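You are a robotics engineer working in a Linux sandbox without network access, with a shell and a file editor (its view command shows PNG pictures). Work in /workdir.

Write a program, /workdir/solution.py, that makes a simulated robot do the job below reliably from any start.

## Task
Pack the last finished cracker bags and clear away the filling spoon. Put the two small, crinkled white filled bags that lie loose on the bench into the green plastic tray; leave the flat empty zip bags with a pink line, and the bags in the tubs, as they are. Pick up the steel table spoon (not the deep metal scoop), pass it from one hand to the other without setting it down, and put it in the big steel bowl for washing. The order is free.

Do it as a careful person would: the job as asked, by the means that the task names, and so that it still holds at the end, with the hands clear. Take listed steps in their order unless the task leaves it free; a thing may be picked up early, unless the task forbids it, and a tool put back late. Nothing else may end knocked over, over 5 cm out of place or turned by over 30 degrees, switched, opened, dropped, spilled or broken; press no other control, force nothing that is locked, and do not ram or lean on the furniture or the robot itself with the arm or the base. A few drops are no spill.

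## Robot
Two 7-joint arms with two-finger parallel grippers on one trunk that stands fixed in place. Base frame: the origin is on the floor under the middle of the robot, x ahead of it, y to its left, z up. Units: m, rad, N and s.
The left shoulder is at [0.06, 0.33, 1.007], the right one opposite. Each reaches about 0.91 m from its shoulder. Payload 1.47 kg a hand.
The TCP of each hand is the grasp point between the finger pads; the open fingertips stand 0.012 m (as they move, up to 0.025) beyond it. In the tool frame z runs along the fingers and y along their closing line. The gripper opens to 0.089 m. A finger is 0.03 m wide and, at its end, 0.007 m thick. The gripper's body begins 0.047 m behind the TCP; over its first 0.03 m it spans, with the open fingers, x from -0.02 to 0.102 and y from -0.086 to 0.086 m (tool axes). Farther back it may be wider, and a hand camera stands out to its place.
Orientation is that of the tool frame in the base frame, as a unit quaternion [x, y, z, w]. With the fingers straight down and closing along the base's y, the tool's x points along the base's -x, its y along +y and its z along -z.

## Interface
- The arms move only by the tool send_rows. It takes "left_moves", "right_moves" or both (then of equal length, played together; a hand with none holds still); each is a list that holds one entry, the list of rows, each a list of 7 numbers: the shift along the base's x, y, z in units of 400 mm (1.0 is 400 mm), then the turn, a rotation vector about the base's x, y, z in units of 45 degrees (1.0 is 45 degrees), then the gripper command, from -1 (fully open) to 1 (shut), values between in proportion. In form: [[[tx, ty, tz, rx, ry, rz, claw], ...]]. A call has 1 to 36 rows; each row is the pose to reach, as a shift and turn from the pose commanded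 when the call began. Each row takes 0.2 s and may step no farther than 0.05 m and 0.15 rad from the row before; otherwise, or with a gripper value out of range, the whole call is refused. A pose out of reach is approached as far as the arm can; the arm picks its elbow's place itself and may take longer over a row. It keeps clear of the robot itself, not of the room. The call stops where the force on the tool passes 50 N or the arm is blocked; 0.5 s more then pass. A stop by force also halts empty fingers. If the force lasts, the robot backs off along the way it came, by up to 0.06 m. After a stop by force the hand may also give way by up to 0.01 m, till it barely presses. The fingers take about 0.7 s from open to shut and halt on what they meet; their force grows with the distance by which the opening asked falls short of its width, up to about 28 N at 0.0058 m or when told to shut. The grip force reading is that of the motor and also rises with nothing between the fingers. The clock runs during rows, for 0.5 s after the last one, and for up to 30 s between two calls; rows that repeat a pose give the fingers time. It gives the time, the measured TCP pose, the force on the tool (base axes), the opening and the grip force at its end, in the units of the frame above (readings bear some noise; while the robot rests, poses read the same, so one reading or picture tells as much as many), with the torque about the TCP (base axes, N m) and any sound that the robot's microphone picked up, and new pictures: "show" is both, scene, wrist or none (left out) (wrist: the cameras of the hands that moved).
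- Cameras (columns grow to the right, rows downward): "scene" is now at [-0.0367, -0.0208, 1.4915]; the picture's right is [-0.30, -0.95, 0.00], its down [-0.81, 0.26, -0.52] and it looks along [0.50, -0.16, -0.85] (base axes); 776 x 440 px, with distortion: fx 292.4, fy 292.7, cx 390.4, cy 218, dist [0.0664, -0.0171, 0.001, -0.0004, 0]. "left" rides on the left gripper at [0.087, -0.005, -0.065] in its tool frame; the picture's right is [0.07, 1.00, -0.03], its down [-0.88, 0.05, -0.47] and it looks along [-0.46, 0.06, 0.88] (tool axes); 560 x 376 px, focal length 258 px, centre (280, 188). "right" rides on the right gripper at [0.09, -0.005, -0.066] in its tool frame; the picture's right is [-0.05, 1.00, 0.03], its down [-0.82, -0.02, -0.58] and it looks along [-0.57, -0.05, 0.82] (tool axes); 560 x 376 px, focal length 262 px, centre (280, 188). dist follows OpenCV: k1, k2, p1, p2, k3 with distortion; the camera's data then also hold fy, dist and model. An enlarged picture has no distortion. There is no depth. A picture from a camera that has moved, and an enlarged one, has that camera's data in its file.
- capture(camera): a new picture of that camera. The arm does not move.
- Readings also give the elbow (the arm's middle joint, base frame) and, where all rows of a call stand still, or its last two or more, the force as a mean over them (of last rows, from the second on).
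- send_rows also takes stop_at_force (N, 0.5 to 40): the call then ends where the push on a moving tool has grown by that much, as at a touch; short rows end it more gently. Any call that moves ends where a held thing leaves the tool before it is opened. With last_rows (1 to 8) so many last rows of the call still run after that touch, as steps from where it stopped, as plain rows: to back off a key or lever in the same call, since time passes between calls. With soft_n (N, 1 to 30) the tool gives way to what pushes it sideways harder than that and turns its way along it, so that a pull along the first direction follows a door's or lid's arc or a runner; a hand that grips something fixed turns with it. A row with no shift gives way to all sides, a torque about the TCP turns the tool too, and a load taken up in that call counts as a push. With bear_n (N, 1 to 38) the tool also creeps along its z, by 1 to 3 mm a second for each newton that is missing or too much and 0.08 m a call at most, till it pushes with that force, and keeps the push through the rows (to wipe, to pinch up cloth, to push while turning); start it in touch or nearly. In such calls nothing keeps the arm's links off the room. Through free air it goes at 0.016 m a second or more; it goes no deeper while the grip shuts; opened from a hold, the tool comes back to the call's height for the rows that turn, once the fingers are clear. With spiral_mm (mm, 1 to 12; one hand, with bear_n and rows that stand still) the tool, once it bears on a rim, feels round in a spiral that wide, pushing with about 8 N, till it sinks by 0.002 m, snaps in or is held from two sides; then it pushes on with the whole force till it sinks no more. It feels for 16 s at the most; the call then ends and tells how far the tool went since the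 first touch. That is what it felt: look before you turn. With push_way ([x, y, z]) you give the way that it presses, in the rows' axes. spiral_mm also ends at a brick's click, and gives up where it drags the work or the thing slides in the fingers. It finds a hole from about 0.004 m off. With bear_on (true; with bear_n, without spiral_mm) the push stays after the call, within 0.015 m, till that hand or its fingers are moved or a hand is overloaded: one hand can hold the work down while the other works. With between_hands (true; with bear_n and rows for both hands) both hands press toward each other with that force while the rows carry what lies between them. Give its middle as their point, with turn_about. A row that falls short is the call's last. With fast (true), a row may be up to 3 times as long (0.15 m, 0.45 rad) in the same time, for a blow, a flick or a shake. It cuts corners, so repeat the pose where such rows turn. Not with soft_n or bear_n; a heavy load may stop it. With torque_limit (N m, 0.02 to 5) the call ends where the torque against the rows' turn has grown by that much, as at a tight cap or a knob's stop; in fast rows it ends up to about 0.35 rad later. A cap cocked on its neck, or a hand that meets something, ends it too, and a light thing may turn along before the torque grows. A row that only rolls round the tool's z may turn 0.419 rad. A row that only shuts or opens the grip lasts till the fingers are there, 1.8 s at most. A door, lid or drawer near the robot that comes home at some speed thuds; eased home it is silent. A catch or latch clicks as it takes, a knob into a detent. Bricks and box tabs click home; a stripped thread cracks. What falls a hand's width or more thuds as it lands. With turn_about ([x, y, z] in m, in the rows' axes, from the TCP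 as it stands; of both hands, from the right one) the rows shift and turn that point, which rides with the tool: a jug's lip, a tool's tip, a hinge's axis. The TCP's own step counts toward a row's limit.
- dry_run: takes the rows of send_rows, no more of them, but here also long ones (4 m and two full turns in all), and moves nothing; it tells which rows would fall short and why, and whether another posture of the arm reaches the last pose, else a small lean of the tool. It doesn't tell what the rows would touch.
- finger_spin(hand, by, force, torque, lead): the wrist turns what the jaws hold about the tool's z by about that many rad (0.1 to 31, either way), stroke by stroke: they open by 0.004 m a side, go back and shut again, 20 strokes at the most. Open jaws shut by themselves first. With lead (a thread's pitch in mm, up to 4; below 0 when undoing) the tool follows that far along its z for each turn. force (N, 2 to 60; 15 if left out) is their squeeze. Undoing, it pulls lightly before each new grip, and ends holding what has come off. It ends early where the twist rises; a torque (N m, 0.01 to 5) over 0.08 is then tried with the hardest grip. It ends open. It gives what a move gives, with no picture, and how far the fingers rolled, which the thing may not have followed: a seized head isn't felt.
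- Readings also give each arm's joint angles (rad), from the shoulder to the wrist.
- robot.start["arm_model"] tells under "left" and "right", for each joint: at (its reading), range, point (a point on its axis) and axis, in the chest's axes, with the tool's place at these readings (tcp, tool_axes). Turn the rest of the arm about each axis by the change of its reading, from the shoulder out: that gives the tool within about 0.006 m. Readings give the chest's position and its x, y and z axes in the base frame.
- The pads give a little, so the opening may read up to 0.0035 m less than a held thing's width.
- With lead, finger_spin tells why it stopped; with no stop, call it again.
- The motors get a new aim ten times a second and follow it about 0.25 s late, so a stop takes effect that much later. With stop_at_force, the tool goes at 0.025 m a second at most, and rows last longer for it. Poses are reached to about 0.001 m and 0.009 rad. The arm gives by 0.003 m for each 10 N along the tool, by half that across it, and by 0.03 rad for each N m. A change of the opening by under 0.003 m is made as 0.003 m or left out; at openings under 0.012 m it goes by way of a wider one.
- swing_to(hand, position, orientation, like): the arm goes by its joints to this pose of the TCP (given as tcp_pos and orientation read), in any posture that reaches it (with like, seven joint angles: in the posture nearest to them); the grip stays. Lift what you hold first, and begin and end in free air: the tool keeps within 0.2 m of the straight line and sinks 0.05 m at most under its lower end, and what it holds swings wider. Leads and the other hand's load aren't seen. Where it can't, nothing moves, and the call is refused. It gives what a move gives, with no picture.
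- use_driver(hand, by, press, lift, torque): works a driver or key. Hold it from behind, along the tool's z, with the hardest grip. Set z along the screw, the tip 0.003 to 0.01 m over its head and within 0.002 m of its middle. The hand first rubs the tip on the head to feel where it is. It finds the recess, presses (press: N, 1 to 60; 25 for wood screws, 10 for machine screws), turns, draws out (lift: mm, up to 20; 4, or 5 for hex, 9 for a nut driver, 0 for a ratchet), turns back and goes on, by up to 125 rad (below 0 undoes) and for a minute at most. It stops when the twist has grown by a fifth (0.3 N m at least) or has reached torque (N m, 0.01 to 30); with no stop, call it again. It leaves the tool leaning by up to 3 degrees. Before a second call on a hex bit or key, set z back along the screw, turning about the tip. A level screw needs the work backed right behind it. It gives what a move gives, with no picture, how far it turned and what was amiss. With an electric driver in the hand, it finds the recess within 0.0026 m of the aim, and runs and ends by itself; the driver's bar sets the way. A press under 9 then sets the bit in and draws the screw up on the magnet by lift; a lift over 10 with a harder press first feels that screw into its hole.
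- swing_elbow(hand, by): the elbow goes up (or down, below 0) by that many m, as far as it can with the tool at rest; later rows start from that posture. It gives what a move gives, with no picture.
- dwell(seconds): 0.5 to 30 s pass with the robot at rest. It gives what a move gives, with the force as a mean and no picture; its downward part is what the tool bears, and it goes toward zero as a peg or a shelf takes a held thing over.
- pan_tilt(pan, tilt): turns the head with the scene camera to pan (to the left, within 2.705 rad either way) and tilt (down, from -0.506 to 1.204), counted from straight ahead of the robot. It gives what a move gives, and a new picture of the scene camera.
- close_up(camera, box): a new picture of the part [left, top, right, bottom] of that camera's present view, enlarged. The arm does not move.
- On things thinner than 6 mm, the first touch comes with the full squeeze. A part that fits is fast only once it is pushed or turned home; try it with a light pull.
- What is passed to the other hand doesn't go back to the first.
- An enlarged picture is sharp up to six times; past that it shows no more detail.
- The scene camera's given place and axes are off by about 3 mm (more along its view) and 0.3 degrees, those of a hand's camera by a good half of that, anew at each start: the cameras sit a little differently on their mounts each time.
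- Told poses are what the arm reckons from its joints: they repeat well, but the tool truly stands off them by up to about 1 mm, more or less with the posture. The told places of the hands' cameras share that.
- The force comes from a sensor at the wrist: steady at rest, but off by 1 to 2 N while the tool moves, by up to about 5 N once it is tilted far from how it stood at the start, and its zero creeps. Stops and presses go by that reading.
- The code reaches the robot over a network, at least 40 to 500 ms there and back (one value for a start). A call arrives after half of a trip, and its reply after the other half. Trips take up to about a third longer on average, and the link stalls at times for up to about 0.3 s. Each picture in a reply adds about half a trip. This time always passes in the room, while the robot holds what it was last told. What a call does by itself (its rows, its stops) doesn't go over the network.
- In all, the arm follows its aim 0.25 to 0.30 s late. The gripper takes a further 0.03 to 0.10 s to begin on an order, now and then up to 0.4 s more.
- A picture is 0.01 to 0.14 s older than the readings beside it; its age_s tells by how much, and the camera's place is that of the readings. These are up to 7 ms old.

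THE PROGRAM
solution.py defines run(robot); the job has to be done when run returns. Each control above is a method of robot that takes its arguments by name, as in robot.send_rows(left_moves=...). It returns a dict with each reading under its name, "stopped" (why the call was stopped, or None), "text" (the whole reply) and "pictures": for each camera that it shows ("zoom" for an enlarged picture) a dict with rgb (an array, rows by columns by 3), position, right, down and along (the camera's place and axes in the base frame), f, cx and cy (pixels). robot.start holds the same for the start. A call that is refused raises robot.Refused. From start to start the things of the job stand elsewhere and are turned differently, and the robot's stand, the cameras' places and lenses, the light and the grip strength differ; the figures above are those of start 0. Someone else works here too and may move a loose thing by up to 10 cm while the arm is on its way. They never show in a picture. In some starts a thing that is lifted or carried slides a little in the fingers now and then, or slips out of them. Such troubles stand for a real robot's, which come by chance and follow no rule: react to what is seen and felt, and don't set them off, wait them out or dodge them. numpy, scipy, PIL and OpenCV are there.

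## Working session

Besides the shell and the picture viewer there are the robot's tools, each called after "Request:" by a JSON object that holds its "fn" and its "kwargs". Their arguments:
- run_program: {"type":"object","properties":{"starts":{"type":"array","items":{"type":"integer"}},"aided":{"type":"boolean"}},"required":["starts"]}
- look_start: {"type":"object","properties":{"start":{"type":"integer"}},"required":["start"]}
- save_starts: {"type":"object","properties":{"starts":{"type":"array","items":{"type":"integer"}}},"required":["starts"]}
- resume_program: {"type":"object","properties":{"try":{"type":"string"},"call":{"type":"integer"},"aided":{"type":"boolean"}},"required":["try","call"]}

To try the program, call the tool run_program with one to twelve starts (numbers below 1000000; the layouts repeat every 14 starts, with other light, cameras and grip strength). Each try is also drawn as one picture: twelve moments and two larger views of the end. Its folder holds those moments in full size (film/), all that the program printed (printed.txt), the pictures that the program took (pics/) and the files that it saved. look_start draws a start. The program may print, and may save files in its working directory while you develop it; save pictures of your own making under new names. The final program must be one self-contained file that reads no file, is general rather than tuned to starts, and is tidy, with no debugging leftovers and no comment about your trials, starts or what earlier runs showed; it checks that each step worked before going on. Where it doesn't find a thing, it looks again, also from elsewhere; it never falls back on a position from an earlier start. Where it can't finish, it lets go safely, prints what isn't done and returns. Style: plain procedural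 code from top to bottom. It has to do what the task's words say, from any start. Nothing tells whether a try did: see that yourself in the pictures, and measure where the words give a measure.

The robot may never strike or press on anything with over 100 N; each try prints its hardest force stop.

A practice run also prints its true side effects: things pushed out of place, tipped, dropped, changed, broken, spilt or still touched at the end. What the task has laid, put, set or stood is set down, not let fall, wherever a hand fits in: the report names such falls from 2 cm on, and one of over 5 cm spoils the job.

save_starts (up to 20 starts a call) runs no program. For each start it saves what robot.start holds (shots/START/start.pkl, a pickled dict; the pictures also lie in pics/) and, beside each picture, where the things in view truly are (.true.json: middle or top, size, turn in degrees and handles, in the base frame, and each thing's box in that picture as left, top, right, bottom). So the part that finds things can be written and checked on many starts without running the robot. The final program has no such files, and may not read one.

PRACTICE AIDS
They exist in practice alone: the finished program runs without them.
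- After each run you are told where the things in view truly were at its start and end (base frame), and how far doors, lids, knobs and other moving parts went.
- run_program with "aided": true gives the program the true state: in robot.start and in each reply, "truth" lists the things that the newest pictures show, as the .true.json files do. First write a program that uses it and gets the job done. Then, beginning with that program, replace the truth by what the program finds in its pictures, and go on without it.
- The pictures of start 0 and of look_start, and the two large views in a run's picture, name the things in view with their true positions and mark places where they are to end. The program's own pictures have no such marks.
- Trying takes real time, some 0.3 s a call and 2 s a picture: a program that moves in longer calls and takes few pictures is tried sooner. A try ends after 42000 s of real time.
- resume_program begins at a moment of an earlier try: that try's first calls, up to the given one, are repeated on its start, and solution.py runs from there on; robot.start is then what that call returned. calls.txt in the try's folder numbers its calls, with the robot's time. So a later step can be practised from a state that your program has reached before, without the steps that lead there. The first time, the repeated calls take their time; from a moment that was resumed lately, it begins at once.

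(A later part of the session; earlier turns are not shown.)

```bash
cd /workdir/dev && cat p4_job.py
```

```text
# ---------------------------------------------------------------- finding things

def map_room(job, views, centre, half):
    """Fill in the bowl, the tray and the tubs from some views, as far as they show them."""
    job["bowl"] = find_bowl(job, views, centre, half) or job["bowl"]
    if job["bowl"]:
        job["bench"] = job["bowl"]["place"][2]
    job["tray"] = find_tray(job, views, centre, half) or job["tray"]
    job["tubs"] = find_tubs(job, views, centre, half) or job["tubs"]


def overview(job, target, distance=0.45):
    """A picture from above by whichever hand gets there, or else by the head."""
    first = nearest_hand(job, target)
    for hand in (first, OTHER[first]):
        try:
            park(job, OTHER[hand])
            return look_from_above(job, hand, target, distance)
        except Failed:
            continue
    return look_with_head(job, target)


def survey(job):
    """Find the bowl, the tray and the tubs, and first leads to the loose things."""
    views = [make_view(job, picture) for picture in job["now"]["pictures"].values()]
    pan = job["now"]["head pan, tilt"][0]
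    for turn in (None, 0.0, 0.7, -0.7, 1.4, -1.4):
        if turn is not None:
            target = 0.65 * level(pan + turn) + job["bench"] * UP
            views += [look_with_head(job, target), overview(job, target, 0.5)]
        map_room(job, views, 0.45 * level(pan), 1.0)
        if job["bowl"] and job["tray"]:
            break
    else:
        raise Failed("the bowl or the tray is nowhere to be seen")
    close = [overview(job, job[name]["place"]) for name in ("tray", "bowl")]
    middle = (job["bowl"]["place"] + job["tray"]["place"]) / 2
    map_room(job, views + close, middle, 0.65)
    for name, finder in (("bag", find_bags), ("spoon", find_spoons)):
        hits = [hit for view in (views[0], close[1]) for hit in loose(job, finder(job, view, middle, 0.55))]
        job["last seen"][name] = max(hits, key=lambda hit: hit["score"])["place"] if hits else job["bowl"]["place"]


def over_tray(job, places, margin=0.0):
    return (np.abs(in_tray_frame(job["tray"], places)[..., :2]) < job["tray"]["size"] / 2 - margin).all(-1)


def loose(job, hits):
    """The hits that lie outside the tray and within an arm's reach."""
    return [hit for hit in hits if not over_tray(job, hit["place"])
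            and min(apart(hit["place"], arm["shoulder"]) for arm in job["arms"].values()) < 0.86]


def search(job, name, finder):
    """A loose thing, looked for where it was last seen and then from places all round."""
    last = np.append(job["last seen"][name][:2], job["bench"])
    around = sorted(last + 0.28 * level(np.arange(6) * np.pi / 3), key=np.linalg.norm)
    for target in [last] + around:
        hits = loose(job, finder(job, overview(job, target, 0.42), target, 0.33))
        if hits:
            job["last seen"][name] = hits[0]["place"]
            return hits[0]
    raise Failed(f"no loose {name} is to be seen")


def relocate(job, hand, name, finder, distance):
    """Look at the bowl or the tray anew, from farther off if need be; returns the view."""
    for extra in (0.0, 0.12, 0.24):
        view = look_from_above(job, hand, job[name]["place"], distance + extra)
        found = finder(job, [view], job[name]["place"], 0.36)
        if found:
            job[name] = found
            return view
    raise Failed(f"the {name} is no longer to be seen")


# ---------------------------------------------------------------- picking up

def grasp_poses(job, hand, place, yaws, opening):
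    """Tool poses that put the shut fingertips just over the bench at a place, with their costs."""
    yaw, twist, lean = every(yaws, np.radians([0, -7, 7, -14, 14]), np.radians([0, 15, 30, 40, -15]))
    turns = hand_down(yaw + twist, lean)
    heights = job["bench"] + 0.002 + 0.015 * np.abs(np.sin(lean))
    positions = np.append(place[:2], 0) + heights[:, None] * UP - fingertip(0.03) * turns[:, :, 2]
    cost = strain(job, hand, positions, turns, opening=opening) + 3 * np.abs(twist) + np.abs(lean)
    return positions, turns, cost


def aim(job, hand, name, finder, thing, grasps):
    """Hover over a thing, looking and correcting until it lies under the fingers; returns it and the grasp."""
    for looks in range(8):
        (position, turn), (positions, turns, cost) = pose_of(job, hand), grasps(job, hand, thing)
        turned = angle_between(turns, turn)
        cost += 0.2 * (turned > 0.1) * (looks > 0)
        best = cost.argmin()
        over = looks > 0 and apart(position, positions[best]) < 0.025 and turned[best] < 0.3
        if over and np.isfinite(cost[best]) and np.linalg.norm(position - 0.06 * UP - positions[best]) < 0.006:
            return thing, positions[best], turns[best]
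        travel(job, hand, positions + (0.06 if over else 0.14) * UP, turns, cost, f"to the {name}")
        hits = loose(job, finder(job, look(job, hand), thing["place"], 0.21))
        if not hits:
            raise Failed(f"the {name} is not where it seemed to be")
        thing = min(hits, key=lambda hit: apart(hit["place"], job["last seen"][name]))
        job["last seen"][name] = thing["place"]
    raise Failed(f"the {name} does not keep still")


def lowest_fingertip(job, hand):
    position, turn = pose_of(job, hand)
    return position[2] + fingertip(opening_of(job, hand)) * turn[2, 2] - 0.013 * abs(turn[2, 0])


def set_bench(job, height):
    job["bench"], job["bench felt"] = height, True
    for thing in [job["bowl"], job["tray"]] + job["tubs"]:
        thing["place"][2] = height


def descend_and_grip(job, hand, position, turn, opening):
    """Feel for the bench with the open fingers astride a thing, then close them at the grasp's height."""
    above_bench = position[2] - job["bench"]
    move_straight(job, hand, position + (0.025 if job["bench felt"] else 0.04) * UP, turn, step=0.012)
    if not touch(job, hand, -UP, 0.075, 3.0):
        raise Failed("the fingers found no bench under them")
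    felt = lowest_fingertip(job, hand)
    if job["bench felt"] and felt > job["bench"] + 0.006:
        raise Failed("a finger came down on something")
    if not job["bench felt"] or felt < job["bench"]:
        set_bench(job, felt)
    move_straight(job, hand, np.append(position[:2], felt + above_bench), turn, step=0.005)
    set_grip(job, hand, opening)
    job["clear spots"].append(np.append(position[:2], felt))


def lift(job, hand, height):
    move_straight(job, hand, pose_of(job, hand)[0] + height * UP, step=0.012)


def release(job, hand, opening, height=0.1):
    set_grip(job, hand, opening)
    job["load"][hand] = NO_LOAD
    lift(job, hand, height)


# ---------------------------------------------------------------- the bags

def bag_grasps(job, hand, bag):
    return grasp_poses(job, hand, bag["place"], [bag["yaw"], bag["yaw"] + np.pi], BAG_OPENING)


def bag_in_view(job, hand):
    """How much of the space between the fingers is white in the hand's camera."""
    view, (position, turn) = look(job, hand), pose_of(job, hand)
    x, y, z = every(np.linspace(-0.025, 0.03, 12), np.linspace(-0.01, 0.01, 5), [0.01])
    pixels = project(view, position + np.column_stack([x, y, z])[None] @ turn.T)
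    return cv2.remap(view["white"], pixels, None, cv2.INTER_LINEAR).mean()


def pick_bag(job, hand, bag):
    set_grip(job, hand, BAG_OPENING)
    _, position, turn = aim(job, hand, "bag", find_bags, bag, bag_grasps)
    descend_and_grip(job, hand, position, turn, BAG_GRIP)
    along, across = every([-0.032, 0, 0.032], [-0.014, 0.014])
    job["load"][hand] = np.column_stack([along, across, np.full((6, 2), [0.014, 0.016])])
    lift(job, hand, 0.08)
    if bag_in_view(job, hand) < 0.6:
        raise Failed("the bag did not come up with the fingers")
    job["bags lifted"] += 1


def white_in_tray(job, view):
    """The places on the tray's floor that something white covers, one for each 4 mm square."""
    grid = make_grid(job["tray"]["place"], 0.22, 0.004)
    places = np.dstack([grid, np.full(grid.shape[:2], job["bench"])])
    white, tone, seen = flatten(view, grid, job["bench"] + TRAY_FLOOR + BAG_SEAM, "white", "tone", "seen")
    tone = cv2.medianBlur(tone.min(2), 3) * over_tray(job, places, 0.012)
    bright = (white * seen > 0.5) & (tone > tone.max() - 0.3)
    return places[cv2.morphologyEx(bright.astype(np.uint8), cv2.MORPH_OPEN, np.ones((5, 5))) > 0]


def count_packed(job, hand):
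    set_grip(job, hand, FULL_OPENING)
    job["packed"] = white_in_tray(job, relocate(job, hand, "tray", find_tray, 0.42))
    return round(len(job["packed"]) * 0.004 ** 2 / (0.9 * BAG_LENGTH * BAG_WIDTH))


def place_bag(job, hand):
    """Set the held bag down on a free part of the tray's floor."""
    packed = in_tray_frame(job["tray"], job["packed"])
    relocate(job, hand, "tray", find_tray, 0.3)
    tray = job["tray"]
    along, across, yaw, lean = every(np.linspace(-0.09, 0.09, 7), [-0.048, 0.048],
                                     np.radians(np.arange(0, 360, 15)), np.radians([0, 12, 24, 36, 48]))
    turns = hand_down(tray["yaw"] + yaw, lean)
    local = np.column_stack([along, across, TRAY_FLOOR + 0.015 * np.sin(lean)])
    positions = tray["place"] + local @ spin(tray["yaw"]).T - fingertip(BAG_GRIP) * turns[:, :, 2]
    cost = strain(job, hand, positions, turns, opening=BAG_RELEASE) + 2 * lean + 3 * np.abs(along) + np.abs(np.sin(yaw))
    if len(packed):
        cost += 60 * np.maximum(0.06 - apart(local[:, None], packed).min(1), 0)
    index = travel(job, hand, positions + 0.09 * UP, turns, cost, "to the tray", step=0.025)
    move_straight(job, hand, positions[index] + 0.025 * UP, step=0.012)
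    touch(job, hand, -UP, 0.025, 3.0)
    release(job, hand, BAG_RELEASE)


def pack_bag(job):
    """Move one loose bag into the tray; returns whether both now lie in it."""
    bag = search(job, "bag", find_bags)
    hand = nearest_hand(job, bag["place"], job["tray"]["place"])
    park(job, OTHER[hand])
    pick_bag(job, hand, bag)
    place_bag(job, hand)
    return min(count_packed(job, hand), job["bags lifted"]) >= 2


# ---------------------------------------------------------------- the spoon

def spoon_grasps(job, hand, spoon):
    return grasp_poses(job, hand, spoon["place"] + NECK * level(spoon["yaw"]), [spoon["yaw"]], SPOON_OPENING)


def spoon_balls():
    """Rows of x, y, z, radius in the spoon's own frame: x toward its head, z up from where it lay."""
    along = np.linspace(-0.089, 0.083, 12)
    radius = np.clip(np.interp(along, SPOON[:, 0], SPOON[:, 1]), 0.005, 0.011)
    return np.column_stack([along, 0 * along, np.interp(along, SPOON[:, 0], SPOON[:, 2]) - radius / 3, radius])


def hold_spoon(job, hand, grip):
    """Note the spoon as a hand's load; grip is the tool's pose in the spoon's frame."""
    balls = spoon_balls()
    job["load"][hand] = np.column_stack([(balls[:, :3] - grip[0]) @ grip[1], balls[:, 3]])


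def check_spoon(job, hand, moment):
    if not 0.003 < opening_of(job, hand) < 0.025:
        job["load"][hand] = NO_LOAD
        raise Failed(f"the spoon is not in the {hand} hand {moment}")


def pick_spoon(job, hand, spoon):
    """Take the spoon by its neck; returns the tool's pose in the spoon's frame."""
    set_grip(job, hand, SPOON_OPENING)
    spoon, position, turn = aim(job, hand, "spoon", find_spoons, spoon, spoon_grasps)
    descend_and_grip(job, hand, position, turn, 0.0)
    position, turn = pose_of(job, hand)
    frame = spin(np.arctan2(turn[1, 0], turn[0, 0]))
    grip = (position - np.append(spoon["place"][:2], job["bench"])) @ frame * [1, 0, 1], frame.T @ turn
    hold_spoon(job, hand, grip)
    lift(job, hand, 0.06)
    check_spoon(job, hand, "after lifting")
    return grip


def handle_grips(leans, depth):
    """Tool poses on the spoon's handle, in the spoon's frame; they lean away from the head."""
    turns = hand_down(np.pi, -np.asarray(leans))
    point = np.array([HANDLE, 0, np.interp(HANDLE, SPOON[:, 0], SPOON[:, 2])])
    return point - depth * turns[..., 2], turns


def plan_handover(job, giver, grip):
    """Poses for passing the spoon, low over the cleared bench: both hands' poses, the taker's lean and costs."""
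    taker = OTHER[giver]
    shoulders = np.array([job["arms"][hand]["shoulder"] for hand in (giver, taker)])
    places = make_grid(pose_of(job, giver)[0], 0.6, 0.04).reshape(-1, 2)
    reach = apart(places[:, None], shoulders)
    places = places[(reach.min(1) > 0.3) & (reach.max(1) < 0.8) & (places[:, 0] > 0.25)]
    detour = apart(places[:, None], np.array(job["clear spots"])).min(1)
    spot, height, yaw, pitch, lean = every(np.argsort(detour)[:40:2], [0.07, 0.13, 0.2],
                                           np.radians(np.arange(-60, 61, 20)), np.radians([-15, 0, 15]),
                                           np.radians([32, 45]))
    spot = spot.astype(int)
    origins = np.column_stack([places[spot], job["bench"] + height])
    ways = shoulders[0] - shoulders[1]
    frames = spin(np.arctan2(ways[1], ways[0]) + yaw, pitch)
    offsets, turns = handle_grips(lean, HANDLE_DEPTH)
    giving = origins + frames @ grip[0], frames @ grip[1]
    taking = origins + (frames @ offsets[..., None])[..., 0], frames @ turns
    cost = 5 * detour[spot] + 4 * height + 0.5 * np.abs(pitch) + 1.5 * lean
    cost += strain(job, giver, *giving)
    fit = np.flatnonzero(np.isfinite(cost))
    joints, _ = posture(job["arms"][giver], giving[0][fit], giving[1][fit])
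    other = arm_balls(job["arms"][giver], joints, hand_balls(0.008))
    cost[fit] += strain(job, taker, taking[0][fit], taking[1][fit], opening=HANDLE_OPENING, other=other)
    return giving, taking, lean, cost


def hand_over(job, giver, grip):
    """Pass the spoon to the other hand; returns that tool's pose in the spoon's frame."""
    taker = OTHER[giver]
    set_grip(job, taker, HANDLE_OPENING)
    giving, taking, leans, cost = plan_handover(job, giver, grip)
    index = travel(job, giver, *giving, cost, "to the meeting place", step=0.02)
    check_spoon(job, giver, "at the meeting place")
    position, turn = taking[0][index], taking[1][index]
    travel(job, taker, (position - 0.07 * turn[:, 2])[None], turn[None], [0.0], "to the spoon")
    look(job, giver), look(job, taker)
    check_spoon(job, giver, "at the meeting place")
    move_straight(job, taker, position, step=0.008)
    set_grip(job, taker, 0.0)
    check_spoon(job, taker, "after closing on its handle")
    grip = handle_grips(leans[index], HANDLE_DEPTH)
    hold_spoon(job, taker, grip)
    set_grip(job, giver, SPOON_OPENING)
    job["load"][giver] = NO_LOAD
    position, turn = pose_of(job, giver)
    move_straight(job, giver, position - 0.07 * turn[:, 2], step=0.012)
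    check_spoon(job, taker, "after the other hand let go")
    return grip


def bowl_poses(grip):
    """Tool poses that rest the spoon's head in a bowl at the origin, with the costs of their tilt and height."""
    balls = spoon_balls()
    yaw, pitch, roll, shift = every(np.radians(np.arange(0, 360, 20)), np.radians([15, 22, 29, 36, 43]),
                                    np.radians([0, -20, 20]), [-0.025, -0.015, -0.005, 0.005])
    frames = spin(yaw, pitch, roll)
    origins = shift[:, None] * level(yaw)
    centres = origins[:, None] + balls[:, :3] @ frames.transpose(0, 2, 1)
    floor = np.interp(np.linalg.norm(centres[..., :2], axis=2) + 0.7 * balls[:, 3], *BOWL_WALL.T)
    origins[:, 2] = (floor + 0.7 * balls[:, 3] - centres[..., 2]).max(1)
    return origins + frames @ grip[0], frames @ grip[1], 30 * origins[:, 2] + np.abs(roll)


def lay_in_bowl(job, hand, grip):
    """Lower the spoon into the bowl until it rests there, and let go."""
    offsets, turns, cost = bowl_poses(grip)
    positions = job["bowl"]["place"] + offsets
    cost = cost + strain(job, hand, positions, turns, opening=SPOON_RELEASE, into_bowl=True)
    index = travel(job, hand, positions + 0.135 * UP, turns, cost, "to the bowl", step=0.025)
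    look(job, hand)
    move_straight(job, hand, positions[index] + 0.03 * UP, step=0.012)
    touch(job, hand, -UP, 0.033, 2.5)
    check_spoon(job, hand, "in the bowl")
    release(job, hand, SPOON_RELEASE, 0.14)
    look(job, hand)


def clear_spoon(job):
    """Pick the spoon up, pass it to the hand nearer the bowl and lay it in."""
    spoon = search(job, "spoon", find_spoons)
    giver = OTHER[nearest_hand(job, job["bowl"]["place"])]
    if apart(spoon["place"], job["arms"][giver]["shoulder"]) > 0.75:
        giver = OTHER[giver]
    taker = OTHER[giver]
    park(job, taker)
    grip = hand_over(job, giver, pick_spoon(job, giver, spoon))
    park(job, giver)
    relocate(job, taker, "bowl", find_bowl, 0.38)
    lay_in_bowl(job, taker, grip)
    return True


# ---------------------------------------------------------------- the whole job

def put_back(job, hand):
    """Set what a hand holds down where the last thing was picked up."""
    position, turn = pose_of(job, hand)
    turns = spin(np.radians(np.arange(0, 360, 20))) @ turn
    balls = np.vstack([hand_balls(opening_of(job, hand)), job["load"][hand]])
    depth = (balls[:, 3] - balls[:, :3] @ turn[2]).max()
    positions = job["clear spots"][-1] - turns @ job["load"][hand][:, :3].mean(0) * [1, 1, 0] + (depth + 0.04) * UP
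    cost = strain(job, hand, positions, turns) + 0.3 * angle_between(turns, turn)
    travel(job, hand, positions, turns, cost, "to set its load down", step=0.02)
    touch(job, hand, -UP, 0.05, 2.5)
    release(job, hand, min(opening_of(job, hand) + 0.03, FULL_OPENING))


def recover(job):
    """Leave both hands empty and off the bench."""
    for hand in HANDS:
        if opening_of(job, hand) < 0.003 or (opening_of(job, hand) > 0.03 and len(job["load"][hand])
                                             and bag_in_view(job, hand) < 0.1):
            job["load"][hand] = NO_LOAD
            set_grip(job, hand, SPOON_OPENING)
        position = pose_of(job, hand)[0]
        if position[2] < job["bench"] + 0.09:
            slide(job, hand, position + 0.06 * UP, step=0.012)
    for hand in HANDS:
        if len(job["load"][hand]):
            put_back(job, hand)


def keep_trying(job, step, attempts):
    for _ in range(attempts):
        try:
            if step(job):
                return True
        except Failed as trouble:
            print(f"Trying again: {trouble}.")
            recover(job)
    return False


def new_job(robot):
    start = robot.start
    job = {"robot": robot, "now": dict(start), "arms": {hand: read_arm(start, hand) for hand in HANDS},
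           "claw": dict.fromkeys(HANDS, -1.0), "load": dict.fromkeys(HANDS, NO_LOAD), "cameras": {},
           "head": start["pictures"]["scene"]["position"], "bench": BENCH_GUESS, "bench felt": False,
           "bowl": None, "tray": None, "tubs": [], "last seen": {}, "clear spots": [], "packed": np.zeros((0, 3)),
           "bags lifted": 0}
    for hand in HANDS:
        (position, turn), picture = pose_of(job, hand), start["pictures"][hand]
        job["cameras"][hand] = (picture["position"] - position) @ turn, picture["along"] @ turn
    return job


def run(robot):
    job = new_job(robot)
    survey(job)
    if not keep_trying(job, pack_bag, 5):
        print("Not done: the two bags are not both in the tray.")
    if not keep_trying(job, clear_spoon, 3):
        print("Not done: the spoon is not in the bowl.")
    for hand in HANDS:
        park(job, hand)
```

```bash
cd /workdir/dev && cat new1.py; cat data.py; cat ev1.py; cat p9_log.py; cat build.sh; cat edit.py; cat brief.py; cat vw.py
```

```text
def edge_field(views, grid, height, contrast):
    """The edges of some views on a level grid, as complex numbers of twice their angle, and how often each cell is seen."""
    edges = weight = 0
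    for view in views:
        tone, seen = flatten(view, grid, height, "tone", "seen")
        seen = cv2.erode((seen > 0.99).astype(np.float32), np.ones((5, 5)))
        tone = cv2.GaussianBlur(tone, (0, 0), 0.8)
        doubled = (((cv2.Sobel(tone, -1, 1, 0) + 1j * cv2.Sobel(tone, -1, 0, 1)) / 8) ** 2).mean(2)
        edges, weight = edges + seen * doubled / (np.abs(doubled) + contrast ** 2), weight + seen
    return edges, weight

def outline_match(edges, distance, cell, part=1.0):
    band = np.maximum(1 - np.abs(distance) / (1.2 * cell), 0) * part
    band /= band.sum()
    down, right = np.gradient(distance)
    normal = np.exp(2j * np.arctan2(down, right))
    return correlate(edges.real, band * normal.real) + correlate(edges.imag, band * normal.imag)

def mean_under(layer, kernel):
    return correlate(layer, kernel / kernel.sum())

def spoon_feats(job, view, centre, half, cell, yaws):
    grid, height = make_grid(centre, half, cell), job["bench"] + 0.013
    edges, seen = edge_field([view], grid, height, 0.04)
    free = open_to_view(job, view, grid, height); edges = edges * free; seen = seen * free
    tone, = flatten(view, grid, height, "tone")
    green = np.clip(tone[..., 1] - (tone[..., 0] + tone[..., 2]) / 2, -0.05, 0.25); sat = np.ptp(tone, axis=2)
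    F = []
    for yaw in yaws:
        along, across = kernel_axes(0.1, cell, yaw)
        head = (np.hypot((along - 0.064) / 0.030, across / 0.0195) - 1) * 0.023
        handle = np.abs(across) - np.interp(along, SPOON[:, 0], SPOON[:, 1])
        stem = np.abs(along + 0.03) < 0.058
        beside = stem * (np.abs(handle - 0.008) < 0.004)
        inner = 1.0 * (head < -0.003)
        ground = np.minimum(mean_under(green, 1.0 * beside * (across > 0)), mean_under(green, 1.0 * beside * (across < 0)))
        F.append([outline_match(edges, head, cell), outline_match(edges, handle, cell, stem), mean_under(np.abs(edges), inner),
             ground - mean_under(green, inner), ground - mean_under(green, 1.0 * stem * (handle < 0)), mean_under(sat, inner), mean_under(np.abs(edges), 1.0 * beside)])
    F = np.array(F)
    P = np.maximum(F, 0)
    return grid, F, np.sqrt(P[:, 0] * P[:, 1]) * ramp(F[:, 2], 0.2, 0.7) * ramp(F[:, 3], 0.0, 0.12) * ramp(F[:, 4], 0.0, 0.12) * ramp(F[:, 5], 0.5, 0.3)

def cands(job, view, centre, half):
    yaws = np.radians(np.arange(0, 360, 5)); grid, F, S = spoon_feats(job, view, centre, half, 0.0035, yaws); out = []
    for rough in hits_in(S, grid, yaws, job['bench'], 0.08):
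        y = rough['yaw'] + np.radians(np.arange(-4, 4.1, 1)); g, F2, S2 = spoon_feats(job, view, rough['place'], 0.12, 0.0015, y)
        k, i, j = np.unravel_index(S2.argmax(), S2.shape)
        out.append({'place': np.append(g[i, j], job['bench']), 'yaw': y[k], 'score': float(S2.max()), 'rough': rough['score'], 'F': F2[k, :, i, j]})
    return out
import sys,glob,pickle,os,json,numpy as np,cv2
from PIL import Image
import off
exec(open('/workdir/dev/clean.py').read())
class _R: pass
def start_views(s):
    st=off.start(s); T=off.truth(s); r=_R(); r.start=st; job=new_job(r)
    T=T+[t for t in off.truth(s%14) if not any(u['name']==t['name'] and u.get('centre')==t.get('centre') for u in T)]
    tray=[t for t in T if t['name']=='green tray' and 'top' in t][0]; b=tray['top'][2]-0.004; job['bench']=b
    bowl=([t['top'] for t in T if t['name']=='mixing bowl']+[{10:[0.441,0.982,0],13:[0.795,0.297,0]}.get(s%14)])[0]
    yaw=np.radians((tray['yaw']+90)%180-90); tr=np.array(tray['top'][:2]+[b]); F=spin(yaw)
    job['bowl']={'place':np.array(bowl[:2]+[b]),'held by':None}; job['tray']={'place':tr,'yaw':yaw,'size':np.array([0.34,0.241])}
    job['tubs']=[{'place':tr+F@[-0.235,0.305,0],'radius':0.135,'rim':0.245},{'place':tr+F@[0.11,0.315,0],'radius':0.147,'rim':0.265}]
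    for c,p in st['pictures'].items(): yield dict(name=f's{s}:{c}',job=job,picture=p,truth=T,who=['start'],cam=c)
def run_views(pattern):
    for r in sorted(glob.glob('/workdir/runs/'+pattern)):
        s=int(r.split('start')[-1]); known={t['name']:t for t in off.truth(s%14) if t['name']=='spoon'}
        bags=[t for t in off.truth(s%14) if t['name']=='fresh cracker bag']
        for f in sorted(glob.glob(r+'/v*.pkl')):
            d=pickle.load(open(f,'rb')); T=list(d['job']['now'].get('truth') or [])
            for t in T:
                if t['name']=='spoon': known['spoon']=t
            d.update(name=os.path.basename(r)+':'+os.path.basename(f)[1:4],truth=[t for t in T if t['name']!='spoon']+list(known.values()),bags0=bags); yield d
def centre_of(d):
    p=d['picture']; z=d['job']['bench']; return p['position']+p['along']*(z-p['position'][2])/p['along'][2]
def patch(view,hit,z,L=0.12,W=0.06,res=0.001):
    a,b=np.meshgrid(np.arange(-L,L,res),np.arange(-W,W,res))
    P=np.append(hit['place'][:2],z)+a[...,None]*level(hit['yaw'])+b[...,None]*level(hit['yaw']+np.pi/2)
    return cv2.remap(view['rgb'],project(view,P),None,cv2.INTER_LINEAR)
def sheet(items,cols=7,f='/tmp/m.png'):
    ims=[]
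    for im,*txt in items:
        im=im.copy()
        for i,t in enumerate(txt): cv2.putText(im,t,(2,10+i*(im.shape[0]-14)),0,0.35,(255,255,0))
        ims.append(im)
    while len(ims)%cols: ims.append(ims[0]*0)
    Image.fromarray(np.vstack([np.hstack(ims[i:i+cols]) for i in range(0,len(ims),cols)])).save(f)
from data import *
import time,itertools
from multiprocessing import Pool
cv2.setNumThreads(1); np.set_printoptions(linewidth=200,suppress=True)
exec(open('new1.py').read())
def one(d):
    job=d['job']; v=make_view(job,d['picture']); sp=[t for t in d['truth'] if t['name']=='spoon'][0]
    c=np.array(sp['centre']); ends=c+np.outer([-0.08,0,0.08],level(np.radians(sp['yaw'])))
    vis=cv2.remap(v['seen'],project(v,ends[None]),None,cv2.INTER_LINEAR).min()>0.5 and open_to_view(job,v,ends[None,:,:2],c[2]).all()
    hs=cands(job,v,c,0.21 if 'aim' in d['who'] else 0.36)
    for h in hs:
        h['ok']=apart(h['place'],c)<0.02 and np.cos(h['yaw']-np.radians(sp['yaw']))>0.98; h['im']=patch(v,h,job['bench']+0.013); h['name']=d['name']; h['kind']='aim' if 'aim' in d['who'] else 'scene' if d['cam']=='scene' else 'over'
    return d['name'],vis,hs
if __name__=='__main__':
    D=[d for d in run_views('00[78]*') if 'clear_spoon' in d['who'] and ('search' in d['who'] or 'aim' in d['who'])]+[d for s in list(range(0,28)) for d in start_views(s) if d['cam']!='scene' or s<8]
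    t=time.time(); R=Pool(2).map(one,D,4); print(len(R),time.time()-t); pickle.dump(R,open('/tmp/R.pkl','wb'))
    print('missed',[n for n,vis,hs in R if vis and not any(h['ok'] for h in hs)])
    H=[h for _,_,hs in R for h in hs]; T=sorted([h for h in H if h['ok']],key=lambda h:h['score']); F=sorted([h for h in H if not h['ok']],key=lambda h:-h['score'])
    for name,L in (('true',T),('false',F)):
        print(name,len(L)); print(np.round(np.percentile([[h['score'],h['rough'],*h['F']] for h in L],[0,5,25,50,75,95,100],axis=0),2))
    sheet([(h['im'],h['name'],f"{h['score']:.2f} {h['rough']:.2f}") for h in T[:21]+F[:28]])


# ======== development logging (not part of the final program)
import time as _time, traceback as _tb, sys as _sys
_N = [0]
import builtins as _bi
def print(*a):
    with open('log.txt', 'a') as _h: _bi.print(*a, file=_h)
    if not str(a[0]).startswith(' '): _bi.print(f"#{_N[0]}", *a)
def _f(x, n=3): return np.round(np.asarray(x, float), n).tolist()
_TRUTH = {}
def _truth(reply):
    for t in reply.get("truth") or []:
        if t['name'] not in ('fresh cracker bag', 'spoon', 'green tray', 'mixing bowl', 'steel mixing bowl') or t['name'] == 'steel mixing bowl' and not t.get('tilt'): continue
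        s = f"{t['name']} {t.get('centre', t.get('top'))} yaw {t.get('yaw')} tilt {t.get('tilt')}"
        if s not in _TRUTH:
            _TRUTH[s] = 1; print("        TRUTH", s)
_command = command
def command(job, name, **arguments):
    reply = _command(job, name, **arguments); _N[0] += 1
    who = "<".join(fr.name for fr in _tb.extract_stack()[-2:-9:-1] if fr.name not in ('wrapped', 'play', 'slide', 'follow', 'run', '<module>', '<listcomp>', 'keep_trying'))[:60]
    hands = [h for h in HANDS if h + "_moves" in arguments]
    s = f"  #{_N[0]} t={job['now']['time']:.1f} {name} {arguments.get('camera', '')} [{who}]"
    for h in hands:
        n = job['now']; s += f" {h[0].upper()} rows {len(arguments[h + '_moves'][0])} p{_f(n[h + '_tcp_pos'], 4)} w{n[h + '_width']} g{n[h + '_grasp_force']} F{n[h + '_contact_force']} q7 {n[h + '_joint angles'][6]} room {joint_room(job['arms'][h], joints_of(job, h)):.2f} gap {clearance(job, h, joints_of(job, h)[None], into_bowl=True)[0]:.3f}"
    if reply.get("stopped"): s += " STOP " + reply["stopped"][:160]
    for k in reply:
        if 'sound' in k or 'heard' in k: s += f" {k}={reply[k]}"
    print(s); _truth(reply)
    return reply
def _wrap(name, show):
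    fn = globals()[name]
    def wrapped(*a, **k):
        t0 = _time.process_time(); r = fn(*a, **k)
        print(f"      {name} ({_time.process_time() - t0:.1f}s):", show(r, a)); return r
    globals()[name] = wrapped
_hits = lambda r, a: [(_f(h['place'][:2]), round(float(np.degrees(h['yaw']))), round(h['score'], 2)) for h in r]
_thing = lambda r, a: r and {k: (_f(v) if v is not None and not isinstance(v, str) else v) for k, v in r.items()}
_wrap('find_bags', _hits); _wrap('find_spoons', _hits); _wrap('find_bowl', _thing); _wrap('find_tray', _thing)
_wrap('find_tubs', lambda r, a: [_thing(t, a) for t in r]); _wrap('set_bench', lambda r, a: round(a[1], 4))
_wrap('bag_in_view', lambda r, a: round(float(r), 2)); _wrap('lowest_fingertip', lambda r, a: round(r, 4)); _wrap('count_packed', lambda r, a: (r, len(a[0]['packed'])))
_wrap('plan_handover', lambda r, a: (int(np.isfinite(r[-1]).sum()), round(r[-1].min(), 2)))
_run = run
def run(robot):
    _truth(robot.start); t0 = _time.process_time()
    _run(robot)
    print("cpu", round(_time.process_time() - t0, 1))
import pickle as _pk, copy as _copy
_make_view = make_view
def make_view(job, picture):
    state = {k: _copy.deepcopy(v) for k, v in job.items() if k not in ('robot', 'now')}
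    state['now'] = {k: v for k, v in job['now'].items() if k not in ('pictures', 'arm_model')}
    who = [fr.name for fr in _tb.extract_stack()[-2:-9:-1]]
    cam = 'scene' if picture['rgb'].shape[1] > 700 else min(HANDS, key=lambda h: np.linalg.norm(pose_of(job, h)[0] - picture['position']))
    _pk.dump({'job': state, 'picture': picture, 'who': who, 'cam': cam}, open(f"v{_N[0]:03d}_{cam}.pkl", 'wb'))
    return _make_view(job, picture)
#!/bin/bash
cd /workdir/dev
python - "$@" <<'PY'
import sys
parts=[open(f).read().strip('\n') for f in ('p1_head.py','p2_arm.py','p3_see.py','p4_job.py')]
s='\n\n\n'.join(parts)+'\n'
open('clean.py','w').write(s)
if 'final' not in sys.argv: s+=open('p9_log.py').read()
for a in sys.argv[1:]:
    if a.endswith('.py'): s+=open(a).read()
open('../solution.py','w').write(s); compile(s,'solution.py','exec'); print(len(s.splitlines()),'lines')
PY
def sub(fn,a,b):
    s=open(fn).read(); assert a in s,(fn,a); open(fn,'w').write(s.replace(a,b))
def between(fn,a,b,new):
    s=open(fn).read(); i=s.index(a); j=s.index(b,i) if b else len(s); open(fn,'w').write(s[:i]+new+s[j:])
import sys,re
for d in sys.argv[1:]:
    print('=====',d)
    last=''
    for l in open(d+'/log.txt'):
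        l=l.rstrip()
        m=re.match(r'\s+#(\d+) ',l)
        if m:
            last=m.group(1)
            if 'STOP' in l and 'changed by as much' not in l: print(l[:330])
            continue
        if 'TRUTH' in l or 'set_bench' in l: continue
        l=re.sub(r" \(\d+\.\ds\)","",l).replace("'",'').replace('held by: None, ','').replace('place: ','')
        print(last,l.strip()[:200])
import sys,glob,pickle,numpy as np,cv2
from PIL import Image
exec(open('/workdir/dev/clean.py').read())
def loadv(f):
    d=pickle.load(open(f,'rb')); job=d['job']; return job,make_view(job,d['picture']),d
def fn(spec):
    r,n=spec.split(':'); return glob.glob(f'/workdir/runs/{r}/v{int(n):03d}_*.pkl')[0]
if __name__=='__main__':
    out=[]; plain='-p' in sys.argv; run=None
    for a in sys.argv[1:]:
        if a=='-p': continue
        if not a.isdigit(): run=a; continue
        job,v,d=loadv(fn(f'{run}:{a}'))
        im=v['rgb'] if plain else np.hstack([v['rgb'],(np.dstack([v['pink'],v['green'],v['white']])*255*(0.3+0.7*v['seen'][...,None])).astype(np.uint8)])
        im=cv2.resize(im,(560 if plain else 840,376 if plain else 282),interpolation=cv2.INTER_AREA).copy(); cv2.putText(im,f'{run}:{a}',(4,14),0,0.45,(255,255,0)); out.append(im)
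    c=3 if plain else 2
    while len(out)%c: out.append(out[0]*0)
    Image.fromarray(np.vstack([np.hstack(out[i:i+c]) for i in range(0,len(out),c)])).save('/tmp/m.png')
```

View /workdir/start0/pics/000_scene.png

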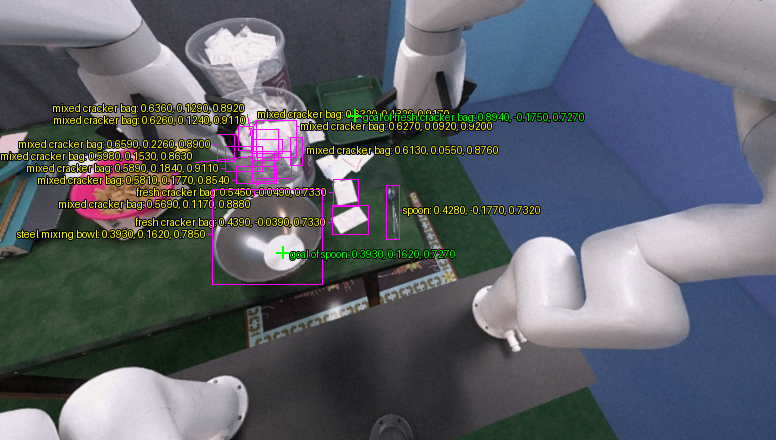

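```bash
cd /workdir && ls runs && python dev/brief.py runs/008_start8 | head -70; ls runs/008_start8
```

```text
003_start0
004_start0
005_start10
006_start0
007_start0
008_start1
008_start13
008_start2
008_start3
008_start6
008_start8
===== runs/008_start8
 find_bowl: {[0.643, 0.267, 0.728], score: [0.388, 0.403]}
 find_tray: {[0.793, -0.327, 0.728], size: [0.347, 0.246], yaw: 2.461, score: [0.427, 0.404]}
 find_tubs: [{[0.796, 0.045, 0.728], radius: 0.133, rim: 0.245, score: [0.35, 0.312]}, {[1.054, -0.165, 0.728], radius: 0.143, rim: 0.265, score: [0.417, 0.303]}]
6 find_bowl: {[0.649, 0.267, 0.724], score: [0.423, 0.458]}
6 find_tray: {[0.802, -0.339, 0.724], size: [0.347, 0.246], yaw: 2.443, score: [0.496, 0.495]}
6 find_tubs: [{[0.802, 0.045, 0.724], radius: 0.133, rim: 0.245, score: [0.358, 0.345]}, {[1.105, -0.174, 0.724], radius: 0.149, rim: 0.245, score: [0.417, 0.288]}]
6 find_bags: [([0.506, -0.148], 55, 0.94), ([0.439, 0.131], 155, 0.92)]
6 find_bags: [([0.938, 0.279], 150, 0.64), ([0.519, -0.148], 55, 0.6)]
6 find_spoons: [([0.346, 0.009], 115, 0.56)]
6 find_spoons: []
9 find_bags: [([0.448, 0.123], 155, 0.97)]
12 find_bags: [([0.448, 0.132], 155, 0.98)]
14 find_bags: [([0.448, 0.132], 155, 0.99)]
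16 lowest_fingertip: 0.725
20 bag_in_view: 1.0
22 find_tray: {[0.805, -0.339, 0.725], size: [0.347, 0.246], yaw: 2.461, score: [0.422, 0.375]}
30 find_tray: {[0.802, -0.339, 0.725], size: [0.347, 0.246], yaw: 2.443, score: [0.488, 0.439]}
30 count_packed: (1, 317)
33 find_bags: [([0.514, -0.15], 55, 0.95)]
37 find_bags: [([0.517, -0.153], 55, 0.97)]
39 find_bags: []
39 Trying again: the bag is not where it seemed to be.
42 find_bags: [([0.766, -0.346], 150, 0.64)]
44 find_bags: []
47 find_bags: [([0.512, -0.15], 55, 0.96)]
51 find_bags: [([0.517, -0.153], 55, 0.97)]
53 find_bags: []
53 Trying again: the bag is not where it seemed to be.
56 find_bags: [([0.765, -0.348], 150, 0.67)]
58 find_bags: []
61 find_bags: [([0.511, -0.149], 55, 0.94)]
65 find_bags: [([0.518, -0.152], 55, 0.97)]
67 find_bags: []
67 Trying again: the bag is not where it seemed to be.
70 find_bags: [([0.764, -0.35], 150, 0.68)]
73 find_bags: [([0.512, -0.145], 55, 0.7)]
76 find_bags: [([0.512, -0.146], 55, 0.62)]
78 find_bags: [([0.512, -0.148], 55, 0.71)]
80 lowest_fingertip: 0.7248
84 bag_in_view: 1.0
86 find_tray: {[0.796, -0.339, 0.725], size: [0.347, 0.246], yaw: 2.443, score: [0.387, 0.318]}
94 find_tray: {[0.796, -0.339, 0.725], size: [0.347, 0.246], yaw: 2.443, score: [0.491, 0.386]}
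94 count_packed: (2, 617)
97 find_spoons: [([0.502, 0.277], 228, 0.51), ([0.354, 0.006], 116, 0.51)]
98 Trying again: the left hand has no clear way to the spoon.
100 find_spoons: [([0.358, 0.005], 122, 0.63), ([0.685, 0.493], 50, 0.6), ([0.685, 0.493], 410, 0.6)]
104 find_spoons: [([0.378, -0.069], 320, 0.59), ([0.379, -0.071], 320, 0.58), ([0.37, -0.016], 295, 0.5)]
106 find_spoons: [([0.351, 0.008], 116, 0.66)]
108 find_spoons: [([0.341, -0.036], 322, 0.58), ([0.342, -0.037], 322, 0.57)]
110 find_spoons: [([0.368, 0.105], 229, 0.65), ([0.369, 0.106], 230, 0.65), ([0.355, 0.002], 116, 0.53)]
112 find_spoons: [([0.341, -0.037], 322, 0.57), ([0.344, -0.039], 322, 0.56)]
114 find_spoons: [([0.369, 0.106], 229, 0.66), ([0.417, 0.16], 408, 0.66), ([0.355, 0.002], 116, 0.53)]
116 find_spoons: [([0.34, -0.035], 322, 0.57), ([0.343, -0.038], 322, 0.56)]
118 find_spoons: [([0.368, 0.104], 229, 0.65), ([0.415, 0.157], 408, 0.65), ([0.355, 0.002], 116, 0.55)]
118 Trying again: the spoon does not keep still.
121 find_spoons: []
123 find_spoons: [([0.352, 0.003], 114, 0.54)]
127 find_spoons: [([0.34, -0.036], 322, 0.56), ([0.347, -0.042], 322, 0.56)]
129 find_spoons: [([0.368, 0.105], 229, 0.65), ([0.368, 0.105], 230, 0.64)]
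131 find_spoons: []
131 Trying again: the spoon is not where it seemed to be.
131 Not done: the spoon is not in the bowl.
132 cpu 71.1
calls.txt
film
film.png
log.txt
pics
printed.txt
solution.py
v000_left.pkl
v000_right.pkl
v000_scene.pkl
v003_right.pkl
v006_left.pkl
v009_right.pkl
v012_right.pkl
v014_right.pkl
v020_right.pkl
v022_right.pkl
v030_right.pkl
v033_left.pkl
v037_right.pkl
v039_right.pkl
v042_right.pkl
v044_right.pkl
v047_left.pkl
v051_right.pkl
v053_right.pkl
v056_right.pkl
v058_right.pkl
v061_left.pkl
v065_right.pkl
v067_right.pkl
v070_right.pkl
v073_right.pkl
v076_right.pkl
v078_right.pkl
v084_right.pkl
v086_right.pkl
v094_right.pkl
v097_left.pkl
v100_left.pkl
v104_right.pkl
v106_right.pkl
v108_right.pkl
v110_right.pkl
v112_right.pkl
v114_right.pkl
v116_right.pkl
v118_right.pkl
v121_left.pkl
v123_left.pkl
v127_right.pkl
v129_right.pkl
v131_right.pkl
```

```bash
cd /workdir/dev && python vw.py -p 008_start8 9 33 37 39 42 73 008_start6 9 33 008_start1 9; ls ../runs/008_start6 | grep pkl | tr '\n' ' '
```

```text
v000_left.pkl v000_right.pkl v000_scene.pkl v003_right.pkl v006_left.pkl v009_right.pkl v012_right.pkl v014_right.pkl v020_right.pkl v022_right.pkl v030_right.pkl v032_right.pkl v035_right.pkl v037_right.pkl v040_right.pkl v042_right.pkl v048_right.pkl v050_right.pkl v058_right.pkl v060_right.pkl v063_right.pkl v065_right.pkl v074_right.pkl v075_left.pkl v082_left.pkl v084_left.pkl v089_left.pkl Traceback (most recent call last):
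  File "/workdir/dev/vw.py", line 13, in <module>
    job,v,d=loadv(fn(f'{run}:{a}'))
                  ~~^^^^^^^^^^^^^^
  File "/workdir/dev/vw.py", line 7, in fn
    r,n=spec.split(':'); return glob.glob(f'/workdir/runs/{r}/v{int(n):03d}_*.pkl')[0]
                                ~~~~~~~~~~~~~~~~~~~~~~~~~~~~~~~~~~~~~~~~~~~~~~~~~~~^^^
IndexError: list index out of range
```

View /tmp/m.png

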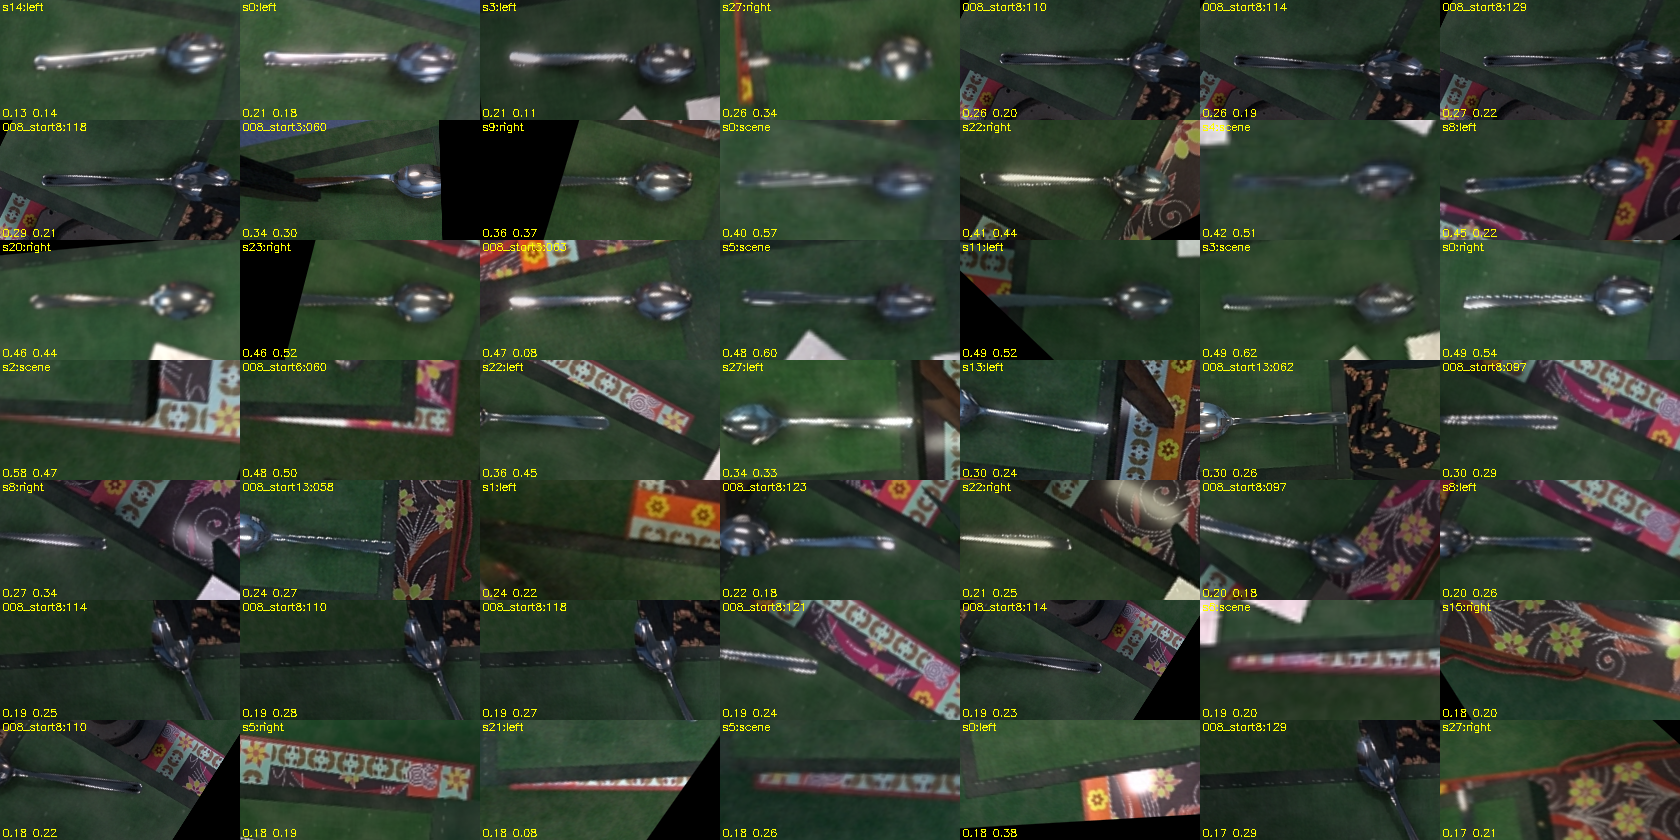

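```bash
cd /workdir/dev && python vw.py -p 008_start8 9 33 37 39 42 73 008_start6 9 32 35
```

```text
(no output)
```

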